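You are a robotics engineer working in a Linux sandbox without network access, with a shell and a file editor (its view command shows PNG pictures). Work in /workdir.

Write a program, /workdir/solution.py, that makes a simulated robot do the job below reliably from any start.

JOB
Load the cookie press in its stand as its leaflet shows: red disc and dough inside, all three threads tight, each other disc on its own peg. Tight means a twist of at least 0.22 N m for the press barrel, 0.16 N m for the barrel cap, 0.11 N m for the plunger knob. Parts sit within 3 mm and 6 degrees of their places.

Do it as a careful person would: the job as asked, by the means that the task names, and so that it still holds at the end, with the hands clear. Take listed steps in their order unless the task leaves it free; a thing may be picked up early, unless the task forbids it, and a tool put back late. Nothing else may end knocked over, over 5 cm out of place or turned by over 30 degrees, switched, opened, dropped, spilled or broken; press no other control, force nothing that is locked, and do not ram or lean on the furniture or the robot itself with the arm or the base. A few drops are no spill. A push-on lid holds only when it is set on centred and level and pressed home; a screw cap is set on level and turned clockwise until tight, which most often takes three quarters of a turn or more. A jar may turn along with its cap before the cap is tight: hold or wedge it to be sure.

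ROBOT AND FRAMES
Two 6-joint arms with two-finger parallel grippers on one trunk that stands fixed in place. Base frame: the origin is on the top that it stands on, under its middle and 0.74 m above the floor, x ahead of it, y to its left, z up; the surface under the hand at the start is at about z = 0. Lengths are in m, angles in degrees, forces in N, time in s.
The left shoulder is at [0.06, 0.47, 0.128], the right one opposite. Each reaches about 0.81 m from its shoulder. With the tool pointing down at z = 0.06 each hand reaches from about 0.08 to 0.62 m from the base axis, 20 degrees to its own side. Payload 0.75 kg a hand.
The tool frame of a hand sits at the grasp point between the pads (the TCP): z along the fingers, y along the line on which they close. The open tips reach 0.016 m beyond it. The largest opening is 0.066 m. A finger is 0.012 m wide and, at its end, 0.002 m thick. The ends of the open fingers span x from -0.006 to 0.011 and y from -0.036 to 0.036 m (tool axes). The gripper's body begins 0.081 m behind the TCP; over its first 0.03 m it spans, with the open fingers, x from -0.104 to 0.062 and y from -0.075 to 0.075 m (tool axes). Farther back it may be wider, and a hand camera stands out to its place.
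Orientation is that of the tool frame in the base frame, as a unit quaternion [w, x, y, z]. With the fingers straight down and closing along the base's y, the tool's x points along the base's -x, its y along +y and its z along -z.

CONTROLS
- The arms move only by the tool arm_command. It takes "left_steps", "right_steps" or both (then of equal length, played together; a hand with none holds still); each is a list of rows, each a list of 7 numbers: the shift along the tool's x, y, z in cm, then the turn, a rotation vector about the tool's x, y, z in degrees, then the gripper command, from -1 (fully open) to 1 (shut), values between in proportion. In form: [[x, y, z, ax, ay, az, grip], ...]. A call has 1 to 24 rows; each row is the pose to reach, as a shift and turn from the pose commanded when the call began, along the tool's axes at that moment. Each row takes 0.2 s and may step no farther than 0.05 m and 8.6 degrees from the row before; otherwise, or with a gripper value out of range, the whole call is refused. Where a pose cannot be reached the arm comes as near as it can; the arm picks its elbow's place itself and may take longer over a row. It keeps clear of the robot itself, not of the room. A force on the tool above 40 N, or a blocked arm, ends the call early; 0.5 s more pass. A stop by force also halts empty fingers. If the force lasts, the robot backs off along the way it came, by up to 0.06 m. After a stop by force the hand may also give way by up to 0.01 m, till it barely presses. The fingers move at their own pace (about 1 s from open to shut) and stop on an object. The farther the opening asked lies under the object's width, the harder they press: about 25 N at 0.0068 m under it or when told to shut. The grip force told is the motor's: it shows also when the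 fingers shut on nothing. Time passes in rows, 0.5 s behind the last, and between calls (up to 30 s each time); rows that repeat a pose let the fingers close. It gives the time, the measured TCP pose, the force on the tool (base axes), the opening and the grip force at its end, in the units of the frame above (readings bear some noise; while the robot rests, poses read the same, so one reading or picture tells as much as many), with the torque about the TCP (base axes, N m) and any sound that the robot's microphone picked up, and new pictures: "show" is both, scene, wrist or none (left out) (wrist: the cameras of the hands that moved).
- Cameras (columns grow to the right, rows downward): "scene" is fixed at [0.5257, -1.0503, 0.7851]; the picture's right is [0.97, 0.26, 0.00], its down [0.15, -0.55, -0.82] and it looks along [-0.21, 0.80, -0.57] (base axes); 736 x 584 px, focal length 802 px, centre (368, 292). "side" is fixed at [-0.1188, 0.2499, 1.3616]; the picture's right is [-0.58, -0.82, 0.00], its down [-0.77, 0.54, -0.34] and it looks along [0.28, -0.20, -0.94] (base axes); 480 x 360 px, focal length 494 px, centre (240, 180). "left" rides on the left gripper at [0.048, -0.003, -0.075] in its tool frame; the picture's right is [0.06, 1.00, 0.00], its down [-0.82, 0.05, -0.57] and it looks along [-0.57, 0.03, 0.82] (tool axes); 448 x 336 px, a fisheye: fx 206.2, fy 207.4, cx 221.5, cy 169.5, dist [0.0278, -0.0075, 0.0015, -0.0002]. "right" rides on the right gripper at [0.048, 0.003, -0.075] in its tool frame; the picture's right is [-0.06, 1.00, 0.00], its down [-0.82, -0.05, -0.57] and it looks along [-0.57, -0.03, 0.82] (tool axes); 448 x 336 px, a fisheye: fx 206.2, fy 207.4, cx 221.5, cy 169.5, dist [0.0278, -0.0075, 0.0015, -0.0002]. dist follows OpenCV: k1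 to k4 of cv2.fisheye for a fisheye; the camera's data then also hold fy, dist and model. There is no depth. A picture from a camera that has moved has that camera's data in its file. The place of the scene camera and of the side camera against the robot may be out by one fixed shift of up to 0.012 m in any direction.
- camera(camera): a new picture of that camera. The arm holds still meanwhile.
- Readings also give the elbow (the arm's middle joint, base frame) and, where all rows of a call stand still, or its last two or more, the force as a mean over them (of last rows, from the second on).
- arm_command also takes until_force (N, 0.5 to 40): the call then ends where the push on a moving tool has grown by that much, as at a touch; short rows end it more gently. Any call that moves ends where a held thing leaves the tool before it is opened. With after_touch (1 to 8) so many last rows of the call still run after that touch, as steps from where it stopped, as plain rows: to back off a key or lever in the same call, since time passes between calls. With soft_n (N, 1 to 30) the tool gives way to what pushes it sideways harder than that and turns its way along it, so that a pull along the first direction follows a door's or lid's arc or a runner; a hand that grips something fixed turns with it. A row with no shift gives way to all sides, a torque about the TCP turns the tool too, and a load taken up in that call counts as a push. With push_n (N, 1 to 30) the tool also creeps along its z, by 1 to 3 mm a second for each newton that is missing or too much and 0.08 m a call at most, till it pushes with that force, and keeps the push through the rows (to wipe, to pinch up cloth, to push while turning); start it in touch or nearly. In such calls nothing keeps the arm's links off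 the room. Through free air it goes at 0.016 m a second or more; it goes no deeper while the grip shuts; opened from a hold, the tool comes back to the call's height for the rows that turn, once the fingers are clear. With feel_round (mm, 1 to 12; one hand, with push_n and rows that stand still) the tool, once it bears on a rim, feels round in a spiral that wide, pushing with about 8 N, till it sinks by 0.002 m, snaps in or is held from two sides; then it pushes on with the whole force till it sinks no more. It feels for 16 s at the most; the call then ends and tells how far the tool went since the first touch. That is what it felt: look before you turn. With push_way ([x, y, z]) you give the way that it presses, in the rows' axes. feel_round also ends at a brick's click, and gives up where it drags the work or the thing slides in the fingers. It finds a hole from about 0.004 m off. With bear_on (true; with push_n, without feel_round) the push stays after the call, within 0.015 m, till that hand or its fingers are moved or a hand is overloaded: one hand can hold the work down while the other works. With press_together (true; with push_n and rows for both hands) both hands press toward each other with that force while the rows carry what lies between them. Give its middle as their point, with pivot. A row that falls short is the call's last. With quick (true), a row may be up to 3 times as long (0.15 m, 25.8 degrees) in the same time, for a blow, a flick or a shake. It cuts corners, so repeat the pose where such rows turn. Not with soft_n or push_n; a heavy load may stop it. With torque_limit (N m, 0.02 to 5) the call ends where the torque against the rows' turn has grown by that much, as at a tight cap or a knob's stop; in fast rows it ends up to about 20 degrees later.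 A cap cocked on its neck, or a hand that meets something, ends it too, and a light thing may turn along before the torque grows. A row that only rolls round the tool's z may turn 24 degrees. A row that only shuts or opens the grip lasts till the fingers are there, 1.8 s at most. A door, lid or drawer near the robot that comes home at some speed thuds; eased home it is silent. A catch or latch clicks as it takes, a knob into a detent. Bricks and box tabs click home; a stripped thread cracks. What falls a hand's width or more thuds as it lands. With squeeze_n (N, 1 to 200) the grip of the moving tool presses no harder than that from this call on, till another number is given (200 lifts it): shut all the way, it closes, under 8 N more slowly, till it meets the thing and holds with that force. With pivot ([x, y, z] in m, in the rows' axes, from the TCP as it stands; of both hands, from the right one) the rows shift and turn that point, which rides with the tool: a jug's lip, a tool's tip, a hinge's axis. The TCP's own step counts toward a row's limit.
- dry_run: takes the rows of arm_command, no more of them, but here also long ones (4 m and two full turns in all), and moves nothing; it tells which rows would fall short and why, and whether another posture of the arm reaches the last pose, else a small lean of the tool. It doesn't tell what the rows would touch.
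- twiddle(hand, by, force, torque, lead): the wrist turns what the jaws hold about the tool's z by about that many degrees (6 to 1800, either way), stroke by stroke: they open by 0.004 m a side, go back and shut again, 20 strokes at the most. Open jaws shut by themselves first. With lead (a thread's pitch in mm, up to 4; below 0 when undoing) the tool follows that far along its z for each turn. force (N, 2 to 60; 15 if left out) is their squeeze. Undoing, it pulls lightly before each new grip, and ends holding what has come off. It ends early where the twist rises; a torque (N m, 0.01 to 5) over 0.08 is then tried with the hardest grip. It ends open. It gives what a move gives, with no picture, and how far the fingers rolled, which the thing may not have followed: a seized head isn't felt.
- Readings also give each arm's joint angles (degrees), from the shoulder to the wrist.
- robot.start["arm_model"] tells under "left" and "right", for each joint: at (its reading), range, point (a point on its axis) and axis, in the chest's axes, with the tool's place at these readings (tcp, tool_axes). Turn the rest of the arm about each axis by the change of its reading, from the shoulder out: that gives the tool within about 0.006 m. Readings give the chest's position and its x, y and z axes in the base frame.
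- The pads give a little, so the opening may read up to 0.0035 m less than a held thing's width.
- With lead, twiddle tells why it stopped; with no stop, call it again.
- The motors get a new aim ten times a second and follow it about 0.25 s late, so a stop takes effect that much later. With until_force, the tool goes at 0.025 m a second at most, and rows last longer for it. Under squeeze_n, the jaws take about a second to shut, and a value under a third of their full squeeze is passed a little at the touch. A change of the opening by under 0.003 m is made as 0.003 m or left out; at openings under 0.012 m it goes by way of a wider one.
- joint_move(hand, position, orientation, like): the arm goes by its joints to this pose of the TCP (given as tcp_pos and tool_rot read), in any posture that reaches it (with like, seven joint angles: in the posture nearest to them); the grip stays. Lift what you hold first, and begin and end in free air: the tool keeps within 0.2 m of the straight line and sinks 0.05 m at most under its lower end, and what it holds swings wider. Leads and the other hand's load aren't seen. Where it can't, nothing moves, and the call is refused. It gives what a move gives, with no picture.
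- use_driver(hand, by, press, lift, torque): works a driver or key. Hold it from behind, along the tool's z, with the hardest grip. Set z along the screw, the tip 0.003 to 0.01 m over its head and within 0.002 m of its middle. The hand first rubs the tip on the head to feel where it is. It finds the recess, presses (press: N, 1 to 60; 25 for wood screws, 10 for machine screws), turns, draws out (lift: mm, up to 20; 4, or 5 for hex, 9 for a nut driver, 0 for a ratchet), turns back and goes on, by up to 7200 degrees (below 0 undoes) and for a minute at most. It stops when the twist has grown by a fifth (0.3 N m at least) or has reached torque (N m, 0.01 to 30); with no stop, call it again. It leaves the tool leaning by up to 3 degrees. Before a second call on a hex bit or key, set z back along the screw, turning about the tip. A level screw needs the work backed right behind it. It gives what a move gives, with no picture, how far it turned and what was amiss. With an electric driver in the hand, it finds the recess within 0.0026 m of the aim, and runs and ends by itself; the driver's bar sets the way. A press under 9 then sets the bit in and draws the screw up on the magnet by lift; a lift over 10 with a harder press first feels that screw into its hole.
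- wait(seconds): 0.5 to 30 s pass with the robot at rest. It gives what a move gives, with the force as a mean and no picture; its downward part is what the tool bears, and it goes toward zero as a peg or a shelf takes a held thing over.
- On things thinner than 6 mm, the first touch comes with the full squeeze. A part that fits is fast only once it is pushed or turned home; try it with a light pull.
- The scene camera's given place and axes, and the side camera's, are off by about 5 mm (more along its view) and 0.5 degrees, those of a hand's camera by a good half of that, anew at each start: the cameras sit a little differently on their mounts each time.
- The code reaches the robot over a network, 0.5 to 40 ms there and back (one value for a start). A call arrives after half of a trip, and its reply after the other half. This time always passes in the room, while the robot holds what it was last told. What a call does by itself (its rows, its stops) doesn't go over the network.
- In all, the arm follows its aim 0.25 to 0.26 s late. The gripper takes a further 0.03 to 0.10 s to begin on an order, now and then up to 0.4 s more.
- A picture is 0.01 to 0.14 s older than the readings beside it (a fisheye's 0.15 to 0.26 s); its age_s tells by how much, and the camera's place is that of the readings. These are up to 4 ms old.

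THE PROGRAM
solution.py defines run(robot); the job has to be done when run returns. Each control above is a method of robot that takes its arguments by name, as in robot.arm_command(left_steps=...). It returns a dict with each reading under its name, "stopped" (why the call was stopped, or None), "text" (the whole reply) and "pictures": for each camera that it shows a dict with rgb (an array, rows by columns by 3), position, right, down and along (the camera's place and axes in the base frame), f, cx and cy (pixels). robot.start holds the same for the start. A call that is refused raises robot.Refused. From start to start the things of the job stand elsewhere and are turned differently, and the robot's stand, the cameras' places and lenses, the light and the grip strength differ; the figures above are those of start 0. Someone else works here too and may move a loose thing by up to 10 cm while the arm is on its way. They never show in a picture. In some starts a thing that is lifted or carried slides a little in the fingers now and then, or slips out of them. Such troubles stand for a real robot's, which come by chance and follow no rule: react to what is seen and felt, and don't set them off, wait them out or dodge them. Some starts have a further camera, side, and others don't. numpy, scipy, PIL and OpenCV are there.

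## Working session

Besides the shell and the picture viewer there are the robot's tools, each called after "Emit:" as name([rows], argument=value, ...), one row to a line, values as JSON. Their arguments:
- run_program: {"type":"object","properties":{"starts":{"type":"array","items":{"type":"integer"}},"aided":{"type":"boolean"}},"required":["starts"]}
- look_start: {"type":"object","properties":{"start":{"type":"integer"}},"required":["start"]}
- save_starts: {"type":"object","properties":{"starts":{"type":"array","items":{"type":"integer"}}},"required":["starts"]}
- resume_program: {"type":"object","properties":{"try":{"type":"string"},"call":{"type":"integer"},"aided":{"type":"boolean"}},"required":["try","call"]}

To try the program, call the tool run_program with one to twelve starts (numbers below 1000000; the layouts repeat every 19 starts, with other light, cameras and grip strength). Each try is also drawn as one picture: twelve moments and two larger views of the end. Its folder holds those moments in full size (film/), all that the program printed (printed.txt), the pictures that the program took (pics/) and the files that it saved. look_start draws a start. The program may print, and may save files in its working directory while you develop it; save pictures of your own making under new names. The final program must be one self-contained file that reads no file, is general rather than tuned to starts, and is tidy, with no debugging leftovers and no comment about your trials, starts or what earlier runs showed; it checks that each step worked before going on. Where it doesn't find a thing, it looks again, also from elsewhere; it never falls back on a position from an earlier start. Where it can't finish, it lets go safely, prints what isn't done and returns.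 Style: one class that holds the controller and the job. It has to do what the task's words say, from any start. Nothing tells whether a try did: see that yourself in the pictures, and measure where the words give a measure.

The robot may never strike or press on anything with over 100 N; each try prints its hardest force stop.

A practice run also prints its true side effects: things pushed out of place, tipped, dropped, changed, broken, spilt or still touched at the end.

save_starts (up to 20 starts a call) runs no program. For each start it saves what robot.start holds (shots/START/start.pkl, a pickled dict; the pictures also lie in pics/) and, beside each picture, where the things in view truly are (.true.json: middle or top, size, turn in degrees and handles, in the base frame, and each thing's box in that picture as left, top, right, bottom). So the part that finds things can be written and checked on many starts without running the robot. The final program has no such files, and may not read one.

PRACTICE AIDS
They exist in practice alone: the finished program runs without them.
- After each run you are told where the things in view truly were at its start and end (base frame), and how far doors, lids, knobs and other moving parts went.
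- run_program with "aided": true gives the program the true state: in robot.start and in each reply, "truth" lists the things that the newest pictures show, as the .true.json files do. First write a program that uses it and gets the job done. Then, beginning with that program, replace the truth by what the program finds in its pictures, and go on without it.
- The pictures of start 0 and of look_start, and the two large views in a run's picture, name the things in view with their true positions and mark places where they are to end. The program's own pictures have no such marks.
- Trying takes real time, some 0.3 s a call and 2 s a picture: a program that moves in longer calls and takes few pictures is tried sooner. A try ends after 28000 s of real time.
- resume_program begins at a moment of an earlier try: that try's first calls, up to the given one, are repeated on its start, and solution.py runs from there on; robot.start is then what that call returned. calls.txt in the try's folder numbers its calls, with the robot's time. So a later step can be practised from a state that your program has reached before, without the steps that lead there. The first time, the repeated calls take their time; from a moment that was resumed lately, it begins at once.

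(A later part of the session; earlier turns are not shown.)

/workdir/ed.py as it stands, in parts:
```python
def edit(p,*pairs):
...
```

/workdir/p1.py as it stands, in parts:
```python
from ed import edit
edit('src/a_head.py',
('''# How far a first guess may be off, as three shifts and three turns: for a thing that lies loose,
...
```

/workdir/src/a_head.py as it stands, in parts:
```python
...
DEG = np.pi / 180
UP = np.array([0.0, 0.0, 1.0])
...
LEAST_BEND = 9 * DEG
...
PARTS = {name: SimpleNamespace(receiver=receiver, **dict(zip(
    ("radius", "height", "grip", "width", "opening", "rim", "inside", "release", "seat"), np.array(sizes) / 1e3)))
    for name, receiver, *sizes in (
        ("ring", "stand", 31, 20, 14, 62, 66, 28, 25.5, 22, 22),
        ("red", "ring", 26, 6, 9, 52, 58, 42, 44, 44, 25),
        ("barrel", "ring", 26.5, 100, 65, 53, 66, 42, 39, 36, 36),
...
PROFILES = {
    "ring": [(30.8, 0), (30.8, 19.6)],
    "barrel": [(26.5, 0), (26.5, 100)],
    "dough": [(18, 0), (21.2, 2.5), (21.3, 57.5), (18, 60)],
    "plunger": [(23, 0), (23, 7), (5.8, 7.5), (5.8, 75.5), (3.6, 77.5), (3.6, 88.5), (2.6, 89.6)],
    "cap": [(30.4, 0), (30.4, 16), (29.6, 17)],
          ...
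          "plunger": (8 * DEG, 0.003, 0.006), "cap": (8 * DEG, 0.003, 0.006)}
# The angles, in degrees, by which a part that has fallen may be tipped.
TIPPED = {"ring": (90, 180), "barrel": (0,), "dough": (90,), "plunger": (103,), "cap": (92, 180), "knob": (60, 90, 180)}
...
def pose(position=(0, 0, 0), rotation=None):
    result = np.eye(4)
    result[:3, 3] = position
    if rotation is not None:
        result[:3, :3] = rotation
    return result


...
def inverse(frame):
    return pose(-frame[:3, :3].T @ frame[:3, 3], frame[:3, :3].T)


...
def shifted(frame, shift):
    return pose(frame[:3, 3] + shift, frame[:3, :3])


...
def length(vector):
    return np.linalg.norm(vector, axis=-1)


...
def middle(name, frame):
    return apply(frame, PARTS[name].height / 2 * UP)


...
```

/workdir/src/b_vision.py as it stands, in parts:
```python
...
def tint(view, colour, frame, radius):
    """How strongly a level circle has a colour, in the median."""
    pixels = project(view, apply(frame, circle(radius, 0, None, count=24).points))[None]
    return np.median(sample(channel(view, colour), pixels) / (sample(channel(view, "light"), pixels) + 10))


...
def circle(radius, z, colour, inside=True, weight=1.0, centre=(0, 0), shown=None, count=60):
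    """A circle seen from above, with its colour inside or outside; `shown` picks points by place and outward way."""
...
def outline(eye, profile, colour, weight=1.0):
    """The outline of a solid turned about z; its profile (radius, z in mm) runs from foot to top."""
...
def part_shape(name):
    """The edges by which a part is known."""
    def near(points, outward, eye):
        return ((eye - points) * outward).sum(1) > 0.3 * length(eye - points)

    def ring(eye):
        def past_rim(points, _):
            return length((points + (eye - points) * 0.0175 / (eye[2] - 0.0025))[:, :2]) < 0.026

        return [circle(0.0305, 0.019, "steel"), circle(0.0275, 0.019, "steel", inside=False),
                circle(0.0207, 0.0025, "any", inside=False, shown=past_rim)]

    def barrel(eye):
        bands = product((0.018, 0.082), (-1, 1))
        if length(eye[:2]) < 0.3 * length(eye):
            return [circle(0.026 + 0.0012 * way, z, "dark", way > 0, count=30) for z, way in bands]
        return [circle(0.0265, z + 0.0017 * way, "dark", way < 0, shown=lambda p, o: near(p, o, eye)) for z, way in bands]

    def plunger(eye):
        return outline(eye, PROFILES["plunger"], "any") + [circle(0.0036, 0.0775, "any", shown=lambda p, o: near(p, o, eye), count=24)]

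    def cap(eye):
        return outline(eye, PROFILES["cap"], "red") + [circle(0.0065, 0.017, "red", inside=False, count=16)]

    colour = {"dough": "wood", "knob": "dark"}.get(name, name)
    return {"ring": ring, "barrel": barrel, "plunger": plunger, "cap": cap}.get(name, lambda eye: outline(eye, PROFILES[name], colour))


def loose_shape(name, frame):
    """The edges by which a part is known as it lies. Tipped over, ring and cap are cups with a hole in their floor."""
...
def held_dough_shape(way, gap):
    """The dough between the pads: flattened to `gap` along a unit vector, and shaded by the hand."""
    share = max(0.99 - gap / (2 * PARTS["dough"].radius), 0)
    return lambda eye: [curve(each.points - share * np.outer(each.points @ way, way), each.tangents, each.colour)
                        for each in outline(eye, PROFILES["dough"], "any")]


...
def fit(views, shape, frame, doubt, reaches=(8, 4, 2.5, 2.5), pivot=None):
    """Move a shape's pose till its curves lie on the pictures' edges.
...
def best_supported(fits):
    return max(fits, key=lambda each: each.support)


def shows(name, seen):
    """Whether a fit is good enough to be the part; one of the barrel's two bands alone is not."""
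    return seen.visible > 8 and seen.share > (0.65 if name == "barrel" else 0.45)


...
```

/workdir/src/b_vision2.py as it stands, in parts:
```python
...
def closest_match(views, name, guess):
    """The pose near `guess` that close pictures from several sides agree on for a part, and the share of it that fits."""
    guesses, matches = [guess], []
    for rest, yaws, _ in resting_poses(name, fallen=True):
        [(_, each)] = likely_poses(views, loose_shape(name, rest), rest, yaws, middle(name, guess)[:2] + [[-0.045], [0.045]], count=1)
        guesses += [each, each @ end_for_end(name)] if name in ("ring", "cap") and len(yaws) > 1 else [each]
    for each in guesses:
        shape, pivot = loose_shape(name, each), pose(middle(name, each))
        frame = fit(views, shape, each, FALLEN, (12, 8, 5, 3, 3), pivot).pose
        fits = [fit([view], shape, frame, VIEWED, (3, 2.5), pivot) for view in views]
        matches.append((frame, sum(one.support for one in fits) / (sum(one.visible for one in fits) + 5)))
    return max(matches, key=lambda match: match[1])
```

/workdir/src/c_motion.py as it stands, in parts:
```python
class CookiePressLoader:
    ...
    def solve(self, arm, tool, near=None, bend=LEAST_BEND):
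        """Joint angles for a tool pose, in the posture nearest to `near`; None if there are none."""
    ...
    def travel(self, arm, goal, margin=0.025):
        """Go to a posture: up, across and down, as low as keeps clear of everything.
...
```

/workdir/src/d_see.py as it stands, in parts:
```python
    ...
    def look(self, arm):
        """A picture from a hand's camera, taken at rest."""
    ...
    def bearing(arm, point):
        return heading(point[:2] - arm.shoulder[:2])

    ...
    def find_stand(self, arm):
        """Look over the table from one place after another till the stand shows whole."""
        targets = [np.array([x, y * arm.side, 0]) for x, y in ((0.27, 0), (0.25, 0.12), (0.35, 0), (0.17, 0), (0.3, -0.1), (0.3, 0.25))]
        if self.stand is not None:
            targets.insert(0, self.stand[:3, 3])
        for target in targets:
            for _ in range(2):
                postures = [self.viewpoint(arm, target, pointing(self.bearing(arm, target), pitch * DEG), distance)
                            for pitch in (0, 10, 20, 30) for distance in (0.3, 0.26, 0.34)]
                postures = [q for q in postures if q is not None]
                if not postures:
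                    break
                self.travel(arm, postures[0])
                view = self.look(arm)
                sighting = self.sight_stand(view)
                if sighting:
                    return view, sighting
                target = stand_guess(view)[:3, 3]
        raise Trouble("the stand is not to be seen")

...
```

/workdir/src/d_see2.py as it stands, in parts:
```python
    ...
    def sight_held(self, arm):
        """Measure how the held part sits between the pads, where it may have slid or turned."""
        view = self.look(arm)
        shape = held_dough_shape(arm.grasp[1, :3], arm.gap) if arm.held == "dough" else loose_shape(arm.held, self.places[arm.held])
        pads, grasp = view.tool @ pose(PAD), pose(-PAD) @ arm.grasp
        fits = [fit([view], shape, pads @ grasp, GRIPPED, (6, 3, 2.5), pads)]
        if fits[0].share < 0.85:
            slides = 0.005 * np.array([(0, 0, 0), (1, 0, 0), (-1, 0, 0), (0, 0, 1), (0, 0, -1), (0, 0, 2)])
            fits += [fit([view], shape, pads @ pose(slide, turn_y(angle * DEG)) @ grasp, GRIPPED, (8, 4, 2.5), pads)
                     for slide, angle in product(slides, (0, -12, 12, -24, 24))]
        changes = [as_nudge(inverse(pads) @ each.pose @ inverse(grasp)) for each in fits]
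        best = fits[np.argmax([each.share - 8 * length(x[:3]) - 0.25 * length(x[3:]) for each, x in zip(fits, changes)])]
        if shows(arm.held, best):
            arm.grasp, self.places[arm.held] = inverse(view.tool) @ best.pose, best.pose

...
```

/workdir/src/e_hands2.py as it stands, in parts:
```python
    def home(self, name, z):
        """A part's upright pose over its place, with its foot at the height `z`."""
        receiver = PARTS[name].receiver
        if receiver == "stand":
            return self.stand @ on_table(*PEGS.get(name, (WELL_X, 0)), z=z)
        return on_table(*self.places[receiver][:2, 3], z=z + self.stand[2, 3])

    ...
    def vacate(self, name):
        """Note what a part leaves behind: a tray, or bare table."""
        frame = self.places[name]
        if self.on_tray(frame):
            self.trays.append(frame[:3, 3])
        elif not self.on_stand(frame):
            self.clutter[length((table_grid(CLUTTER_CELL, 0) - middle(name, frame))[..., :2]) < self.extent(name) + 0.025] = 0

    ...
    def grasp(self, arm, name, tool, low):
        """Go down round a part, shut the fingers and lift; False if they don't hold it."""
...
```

```bash
cd /workdir && awk 'length>130{print FILENAME":"FNR": "$0}' src/*.py
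```

```text
src/b_vision.py:156:         return outline(eye, PROFILES["plunger"], "any") + [circle(0.0036, 0.0775, "any", shown=lambda p, o: near(p, o, eye), count=24)]
src/b_vision.py:162:     return {"ring": ring, "barrel": barrel, "plunger": plunger, "cap": cap}.get(name, lambda eye: outline(eye, PROFILES[name], colour))
src/b_vision2.py:67:                 found.append((np.mean([each.share for each in fits]) + 0.3 * score - 15 * scatter + odds, best_supported(fits).pose))
src/b_vision2.py:95:         [(_, each)] = likely_poses(views, loose_shape(name, rest), rest, yaws, middle(name, guess)[:2] + [[-0.045], [0.045]], count=1)
src/c_motion.py:216:         """Go down to a pose, and press on a little if the tool stays high and feels less than `push`. Returns how high it stays."""
src/c_motion.py:341:             wanted = np.minimum(np.minimum(ends[0] + 0.3 * length(travelled - first), ends[1] + 0.3 * length(travelled - last)), margin)
src/d_see.py:94:         targets = [np.array([x, y * arm.side, 0]) for x, y in ((0.27, 0), (0.25, 0.12), (0.35, 0), (0.17, 0), (0.3, -0.1), (0.3, 0.25))]
src/d_see2.py:85:             views = [self.overlook(arm, centre, (0.3, 0.26, 0.34), yaw=self.bearing(arm, centre) + aside * DEG) for aside in (60, -60)]
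src/d_see2.py:104:         shape = held_dough_shape(arm.grasp[1, :3], arm.gap) if arm.held == "dough" else loose_shape(arm.held, self.places[arm.held])
src/d_see2.py:201:             return tint(view, "red", frame, 0.019) < 0.16 and tint(view, "wood", shifted(frame, PARTS[name].height * UP), 0.01) > 0.15
src/e_hands2.py:288:         seen = best_supported(fit([view], part_shape("barrel"), self.home("barrel", z), (4e-4, 4e-4, 0.004, 0.03, 0.03, 1e-4), (2.5, 2.5))
src/e_hands2.py:317:         for ahead, aside in ((0, 0), (0, 0), (1, 0), (-1, 0), (0, 1), (0, -1), (2, 0), (-2, 0), (1, 1), (-1, -1), (1, -1), (-1, 1)):
src/f_screw.py:11:             postures = [self.solve(arm, tool) if self.solve(arm, shifted(tool, 0.045 * UP)) is not None else None for tool in tools]
src/f_screw.py:47:                             best = SimpleNamespace(cost=cost, arm=arm, hold=hold, q=postures[first], stroke=(k - first) * 10 * DEG)
src/f_screw.py:120:         """Bring the holding hand in from the side. A level move says little of the joints' friction, so its height is set last."""
src/f_screw.py:180:         self.travel(arm, self.solve(arm, shifted(pose(self.places[name][:3, 3]) @ inverse(grasp), (low + 0.012) * UP), q, bend=0.5 * LEAST_BEND))
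```

```bash
cd /workdir && python3 - <<'E'
from ed import edit
edit('src/b_vision.py',
('''        return outline(eye, PROFILES["plunger"], "any") + [circle(0.0036, 0.0775, "any", shown=lambda p, o: near(p, o, eye), count=24)]''',
'''        shoulder = circle(0.0036, 0.0775, "any", shown=lambda p, o: near(p, o, eye), count=24)
        return outline(eye, PROFILES["plunger"], "any") + [shoulder]'''),
('''    colour = {"dough": "wood", "knob": "dark"}.get(name, name)
    return {"ring": ring, "barrel": barrel, "plunger": plunger, "cap": cap}.get(name, lambda eye: outline(eye, PROFILES[name], colour))''',
'''    def plain(eye):
        return outline(eye, PROFILES[name], {"dough": "wood", "knob": "dark"}.get(name, name))

    return {"ring": ring, "barrel": barrel, "plunger": plunger, "cap": cap}.get(name, plain)'''))
edit('src/b_vision2.py',
('''                found.append((np.mean([each.share for each in fits]) + 0.3 * score - 15 * scatter + odds, best_supported(fits).pose))''',
'''                merit = np.mean([each.share for each in fits]) + 0.3 * score - 15 * scatter + odds
                found.append((merit, best_supported(fits).pose))'''),
('''    guesses, matches = [guess], []
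''','''    guesses, matches, around = [guess], [], middle(name, guess)[:2] + [[-0.045], [0.045]]
'''),
('''rest, yaws, middle(name, guess)[:2] + [[-0.045], [0.045]], count=1)''','''rest, yaws, around, count=1)'''))
edit('src/c_motion.py',
('''"""Go down to a pose, and press on a little if the tool stays high and feels less than `push`. Returns how high it stays."""''',
'''"""Go down to a pose, and press on a little, up to `push`, if the tool stays high. Returns how high it stays."""'''),
('''            wanted = np.minimum(np.minimum(ends[0] + 0.3 * length(travelled - first), ends[1] + 0.3 * length(travelled - last)), margin)
''','''            wanted = np.minimum(ends[0] + 0.3 * length(travelled - first), ends[1] + 0.3 * length(travelled - last))
            wanted = np.minimum(wanted, margin)
'''))
edit('src/d_see.py',
('''        targets = [np.array([x, y * arm.side, 0]) for x, y in ((0.27, 0), (0.25, 0.12), (0.35, 0), (0.17, 0), (0.3, -0.1), (0.3, 0.25))]''',
'''        targets = [np.array([x, y * arm.side, 0])
                   for x, y in ((0.27, 0), (0.25, 0.12), (0.35, 0), (0.17, 0), (0.3, -0.1), (0.3, 0.25))]'''))
edit('src/d_see2.py',
('''yaw=self.bearing(arm, centre) + aside * DEG) for aside in (60, -60)]''','''yaw=self.bearing(arm, centre) + aside * DEG)
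                     for aside in (60, -60)]'''),
('''        view = self.look(arm)
        shape = held_dough_shape(arm.grasp[1, :3], arm.gap) if arm.held == "dough" else loose_shape(arm.held, self.places[arm.held])''',
'''        name, view = arm.held, self.look(arm)
        shape = held_dough_shape(arm.grasp[1, :3], arm.gap) if name == "dough" else loose_shape(name, self.places[name])'''),
('''        if shows(arm.held, best):
            arm.grasp, self.places[arm.held] =''','''        if shows(name, best):
            arm.grasp, self.places[name] ='''),
('''        frame = self.places[name]
        if name == "red":
            return tint(view, "red", shifted(frame, PARTS[name].height * UP), 0.019) > 0.5''','''        frame = self.places[name]
        face = shifted(frame, PARTS[name].height * UP)
        if name == "red":
            return tint(view, "red", face, 0.019) > 0.5'''),
('''tint(view, "wood", shifted(frame, PARTS[name].height * UP), 0.01) > 0.15''','''tint(view, "wood", face, 0.01) > 0.15'''))
edit('src/e_hands2.py',
('''        seen = best_supported(fit([view], part_shape("barrel"), self.home("barrel", z), (4e-4, 4e-4, 0.004, 0.03, 0.03, 1e-4), (2.5, 2.5))''',
'''        doubt = 4e-4, 4e-4, 0.004, 0.03, 0.03, 1e-4
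        seen = best_supported(fit([view], part_shape("barrel"), self.home("barrel", z), doubt, (2.5, 2.5))'''),
('''((0, 0), (0, 0), (1, 0), (-1, 0), (0, 1), (0, -1), (2, 0), (-2, 0), (1, 1), (-1, -1), (1, -1), (-1, 1)):''','''GROPING:'''))
edit('src/a_head.py',
('''# The angles, in degrees, by which a part that has fallen''','''# Where a part that doesn't enter is tried in turn, in steps ahead and aside.
GROPING = (0, 0), (0, 0), (1, 0), (-1, 0), (0, 1), (0, -1), (2, 0), (-2, 0), (1, 1), (-1, -1), (1, -1), (-1, 1)
# The angles, in degrees, by which a part that has fallen'''))
edit('src/f_screw.py',
('''is not None else None for tool in tools]''','''is not None else None
                        for tool in tools]'''),
('''                            best = SimpleNamespace(cost=cost, arm=arm, hold=hold, q=postures[first], stroke=(k - first) * 10 * DEG)''',
'''                            stroke = (k - first) * 10 * DEG
                            best = SimpleNamespace(cost=cost, arm=arm, hold=hold, q=postures[first], stroke=stroke)'''),
('''"""Bring the holding hand in from the side. A level move says little of the joints' friction, so its height is set last."""''',
'''"""Bring the holding hand in from the side. A level move says little of friction, so its height is set last."""'''),
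('''        self.travel(arm, self.solve(arm, shifted(pose(self.places[name][:3, 3]) @ inverse(grasp), (low + 0.012) * UP), q, bend=0.5 * LEAST_BEND))''',
'''        tool = pose(self.places[name][:3, 3]) @ inverse(grasp)
        self.travel(arm, self.solve(arm, shifted(tool, (low + 0.012) * UP), q, bend=0.5 * LEAST_BEND))'''))
E
python3 build.py && awk 'length>130{print NR": "length}' solution.py; python3 t59.py "range(1,19,6)" "[0]" 2>&1 | tail -4; python3 build.py; python3 -c "import solution; print('ok')"; cat src_bak_090/*.py > /tmp/old.py; diff /tmp/old.py solution.py; cp -r src src_bak_091; cp solution.py solution_091.py
```

```text
1 0 well [ 0.35 -0.05] 5s
7 0 well [0.44 0.03] 5s
13 0 well [ 0.17 -0.06] 6s
ok
77a78,79
> # Where a part that doesn't enter is tried in turn, in steps ahead and aside.
> GROPING = (0, 0), (0, 0), (1, 0), (-1, 0), (0, 1), (0, -1), (2, 0), (-2, 0), (1, 1), (-1, -1), (1, -1), (-1, 1)
81c83,84
< DOUGH_SQUEEZE = 4
---
> # Forces in N: the grip that doesn't dent the dough, and the push at which a part is taken to bear.
> DOUGH_SQUEEZE, LIGHT_TOUCH = 4, 4.5
116a120
> TABLE_BACK = 0.42
395c399,400
<         return outline(eye, PROFILES["plunger"], "any") + [circle(0.0036, 0.0775, "any", shown=lambda p, o: near(p, o, eye), count=24)]
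---
>         shoulder = circle(0.0036, 0.0775, "any", shown=lambda p, o: near(p, o, eye), count=24)
>         return outline(eye, PROFILES["plunger"], "any") + [shoulder]
400,401c405,408
<     colour = {"dough": "wood", "knob": "dark"}.get(name, name)
<     return {"ring": ring, "barrel": barrel, "plunger": plunger, "cap": cap}.get(name, lambda eye: outline(eye, PROFILES[name], colour))
---
>     def plain(eye):
>         return outline(eye, PROFILES[name], {"dough": "wood", "knob": "dark"}.get(name, name))
> 
>     return {"ring": ring, "barrel": barrel, "plunger": plunger, "cap": cap}.get(name, plain)
615c622,623
<                 found.append((np.mean([each.share for each in fits]) + 0.3 * score - 15 * scatter + odds, best_supported(fits).pose))
---
>                 merit = np.mean([each.share for each in fits]) + 0.3 * score - 15 * scatter + odds
>                 found.append((merit, best_supported(fits).pose))
641c649
<     guesses, matches = [guess], []
---
>     guesses, matches, around = [guess], [], middle(name, guess)[:2] + [[-0.045], [0.045]]
643c651
<         [(_, each)] = likely_poses(views, loose_shape(name, rest), rest, yaws, middle(name, guess)[:2] + [[-0.045], [0.045]], count=1)
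---
>         [(_, each)] = likely_poses(views, loose_shape(name, rest), rest, yaws, around, count=1)
659d666
<         self.reply = None
689c696
<             read=None, aim=None, gap=OPENING, grip=-1.0, held=None, grasp=None, taken=None, view=None)
---
>             read=None, aim=None, gap=OPENING, push=0.0, twist=0.0, grip=-1.0, held=None, grasp=None, taken=None, view=None)
738c745,746
<     def joints(self, arm):
---
>     @staticmethod
>     def joints(arm):
751d758
<         self.reply = reply
757a765
>             arm.push, arm.twist = reply[arm.name + "_wrist_force"][2], reply[arm.name + "_wrist_torque"][2]
865,866c873,874
<     def sink(self, arm, goal, step=0.005):
<         """Go down to a pose, and press on a little if the tool stays high. Returns how high it stays."""
---
>     def sink(self, arm, goal, step=0.005, push=np.inf):
>         """Go down to a pose, and press on a little, up to `push`, if the tool stays high. Returns how high it stays."""
870c878
<             if 0.001 < self.miss(arm, goal)[2] < 0.008:
---
>             if 0.001 < self.miss(arm, goal)[2] < 0.008 and arm.push < push:
924a933
>         Till the leaflet has been seen, the whole back of the table counts as taken up by it.
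942c951,952
<         ahead, aside, up = np.moveaxis(apply(inverse(on_table(0.42, 0) if self.leaflet is None else self.leaflet), points), -1, 0)
---
>         leaflet = on_table(TABLE_BACK, 0) if self.leaflet is None else self.leaflet
>         ahead, aside, up = np.moveaxis(apply(inverse(leaflet), points), -1, 0)
989c999,1000
<             wanted = np.minimum(np.minimum(ends[0] + 0.3 * length(travelled - first), ends[1] + 0.3 * length(travelled - last)), margin)
---
>             wanted = np.minimum(ends[0] + 0.3 * length(travelled - first), ends[1] + 0.3 * length(travelled - last))
>             wanted = np.minimum(wanted, margin)
1058c1069,1070
<     def bearing(self, arm, point):
---
>     @staticmethod
>     def bearing(arm, point):
1061c1073,1074
<     def sight_stand(self, view, guess=None):
---
>     @staticmethod
>     def sight_stand(view, guess=None):
1095c1108,1109
<     def record(self, view, sighting):
---
>     @staticmethod
>     def record(view, sighting):
1103c1117,1118
<         targets = [np.array([x, y * arm.side, 0]) for x, y in ((0.27, 0), (0.25, 0.12), (0.35, 0), (0.17, 0), (0.3, -0.1), (0.3, 0.25))]
---
>         targets = [np.array([x, y * arm.side, 0])
>                    for x, y in ((0.27, 0), (0.25, 0.12), (0.35, 0), (0.17, 0), (0.3, -0.1), (0.3, 0.25))]
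1241c1256,1257
<             views = [self.overlook(arm, centre, (0.3, 0.26, 0.34), yaw=self.bearing(arm, centre) + aside * DEG) for aside in (60, -60)]
---
>             views = [self.overlook(arm, centre, (0.3, 0.26, 0.34), yaw=self.bearing(arm, centre) + aside * DEG)
>                      for aside in (60, -60)]
1259,1260c1275,1276
<         view = self.look(arm)
<         shape = held_dough_shape(arm.grasp[1, :3], arm.gap) if arm.held == "dough" else loose_shape(arm.held, self.places[arm.held])
---
>         name, view = arm.held, self.look(arm)
>         shape = held_dough_shape(arm.grasp[1, :3], arm.gap) if name == "dough" else loose_shape(name, self.places[name])
1269,1270c1285,1286
<         if shows(arm.held, best):
<             arm.grasp, self.places[arm.held] = inverse(view.tool) @ best.pose, best.pose
---
>         if shows(name, best):
>             arm.grasp, self.places[name] = inverse(view.tool) @ best.pose, best.pose
1353a1370
>         face = shifted(frame, PARTS[name].height * UP)
1355c1372
<             return tint(view, "red", shifted(frame, PARTS[name].height * UP), 0.019) > 0.5
---
>             return tint(view, "red", face, 0.019) > 0.5
1357c1374
<             return tint(view, "red", frame, 0.019) < 0.16 and tint(view, "wood", shifted(frame, PARTS[name].height * UP), 0.01) > 0.15
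---
>             return tint(view, "red", frame, 0.019) < 0.16 and tint(view, "wood", face, 0.01) > 0.15
1586c1603
<         self.sink(arm, shifted(tool, -0.001 * UP), 0.003)
---
>         self.sink(arm, shifted(tool, -0.001 * UP), 0.003, LIGHT_TOUCH)
1595c1612,1613
<     def carrying(self, arm, frame, yaw):
---
>     @staticmethod
>     def carrying(arm, frame, yaw):
1682c1700,1701
<         seen = best_supported(fit([view], part_shape("barrel"), self.home("barrel", z), (4e-4, 4e-4, 0.004, 0.03, 0.03, 1e-4), (2.5, 2.5))
---
>         doubt = 4e-4, 4e-4, 0.004, 0.03, 0.03, 1e-4
>         seen = best_supported(fit([view], part_shape("barrel"), self.home("barrel", z), doubt, (2.5, 2.5))
1711c1730
<         for ahead, aside in ((0, 0), (0, 0), (1, 0), (-1, 0), (0, 1), (0, -1), (2, 0), (-2, 0), (1, 1), (-1, -1), (1, -1), (-1, 1)):
---
>         for ahead, aside in GROPING:
1735c1754,1755
<         self.sink(arm, shifted(self.tool(arm), min(self.home(name, part.release)[2, 3] - self.places[name][2, 3], 0) * UP))
---
>         rest = max(self.foot(name) - part.release, 0)
>         self.sink(arm, shifted(self.tool(arm), -rest * UP), push=LIGHT_TOUCH)
1771c1791,1792
<             postures = [self.solve(arm, tool) if self.solve(arm, shifted(tool, 0.045 * UP)) is not None else None for tool in tools]
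---
>             postures = [self.solve(arm, tool) if self.solve(arm, shifted(tool, 0.045 * UP)) is not None else None
>                         for tool in tools]
1807c1828,1829
<                             best = SimpleNamespace(cost=cost, arm=arm, hold=hold, q=postures[first], stroke=(k - first) * 10 * DEG)
---
>                             stroke = (k - first) * 10 * DEG
>                             best = SimpleNamespace(cost=cost, arm=arm, hold=hold, q=postures[first], stroke=stroke)
1837c1859
<             if pushing and self.reply[arm.name + "_wrist_force"][2] < KNOB_PUSH:
---
>             if pushing and arm.push < KNOB_PUSH:
1842c1864
<             twists.append(self.reply[arm.name + "_wrist_torque"][2])
---
>             twists.append(arm.twist)
1880c1902
<         """Bring the holding hand in from the side. A level move says little of the joints' friction, so its height is set last."""
---
>         """Bring the holding hand in from the side. A level move says little of friction, so its height is set last."""
1940c1962,1963
<         self.travel(arm, self.solve(arm, shifted(pose(self.places[name][:3, 3]) @ inverse(grasp), (low + 0.012) * UP), q, bend=0.5 * LEAST_BEND))
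---
>         tool = pose(self.places[name][:3, 3]) @ inverse(grasp)
>         self.travel(arm, self.solve(arm, shifted(tool, (low + 0.012) * UP), q, bend=0.5 * LEAST_BEND))
```

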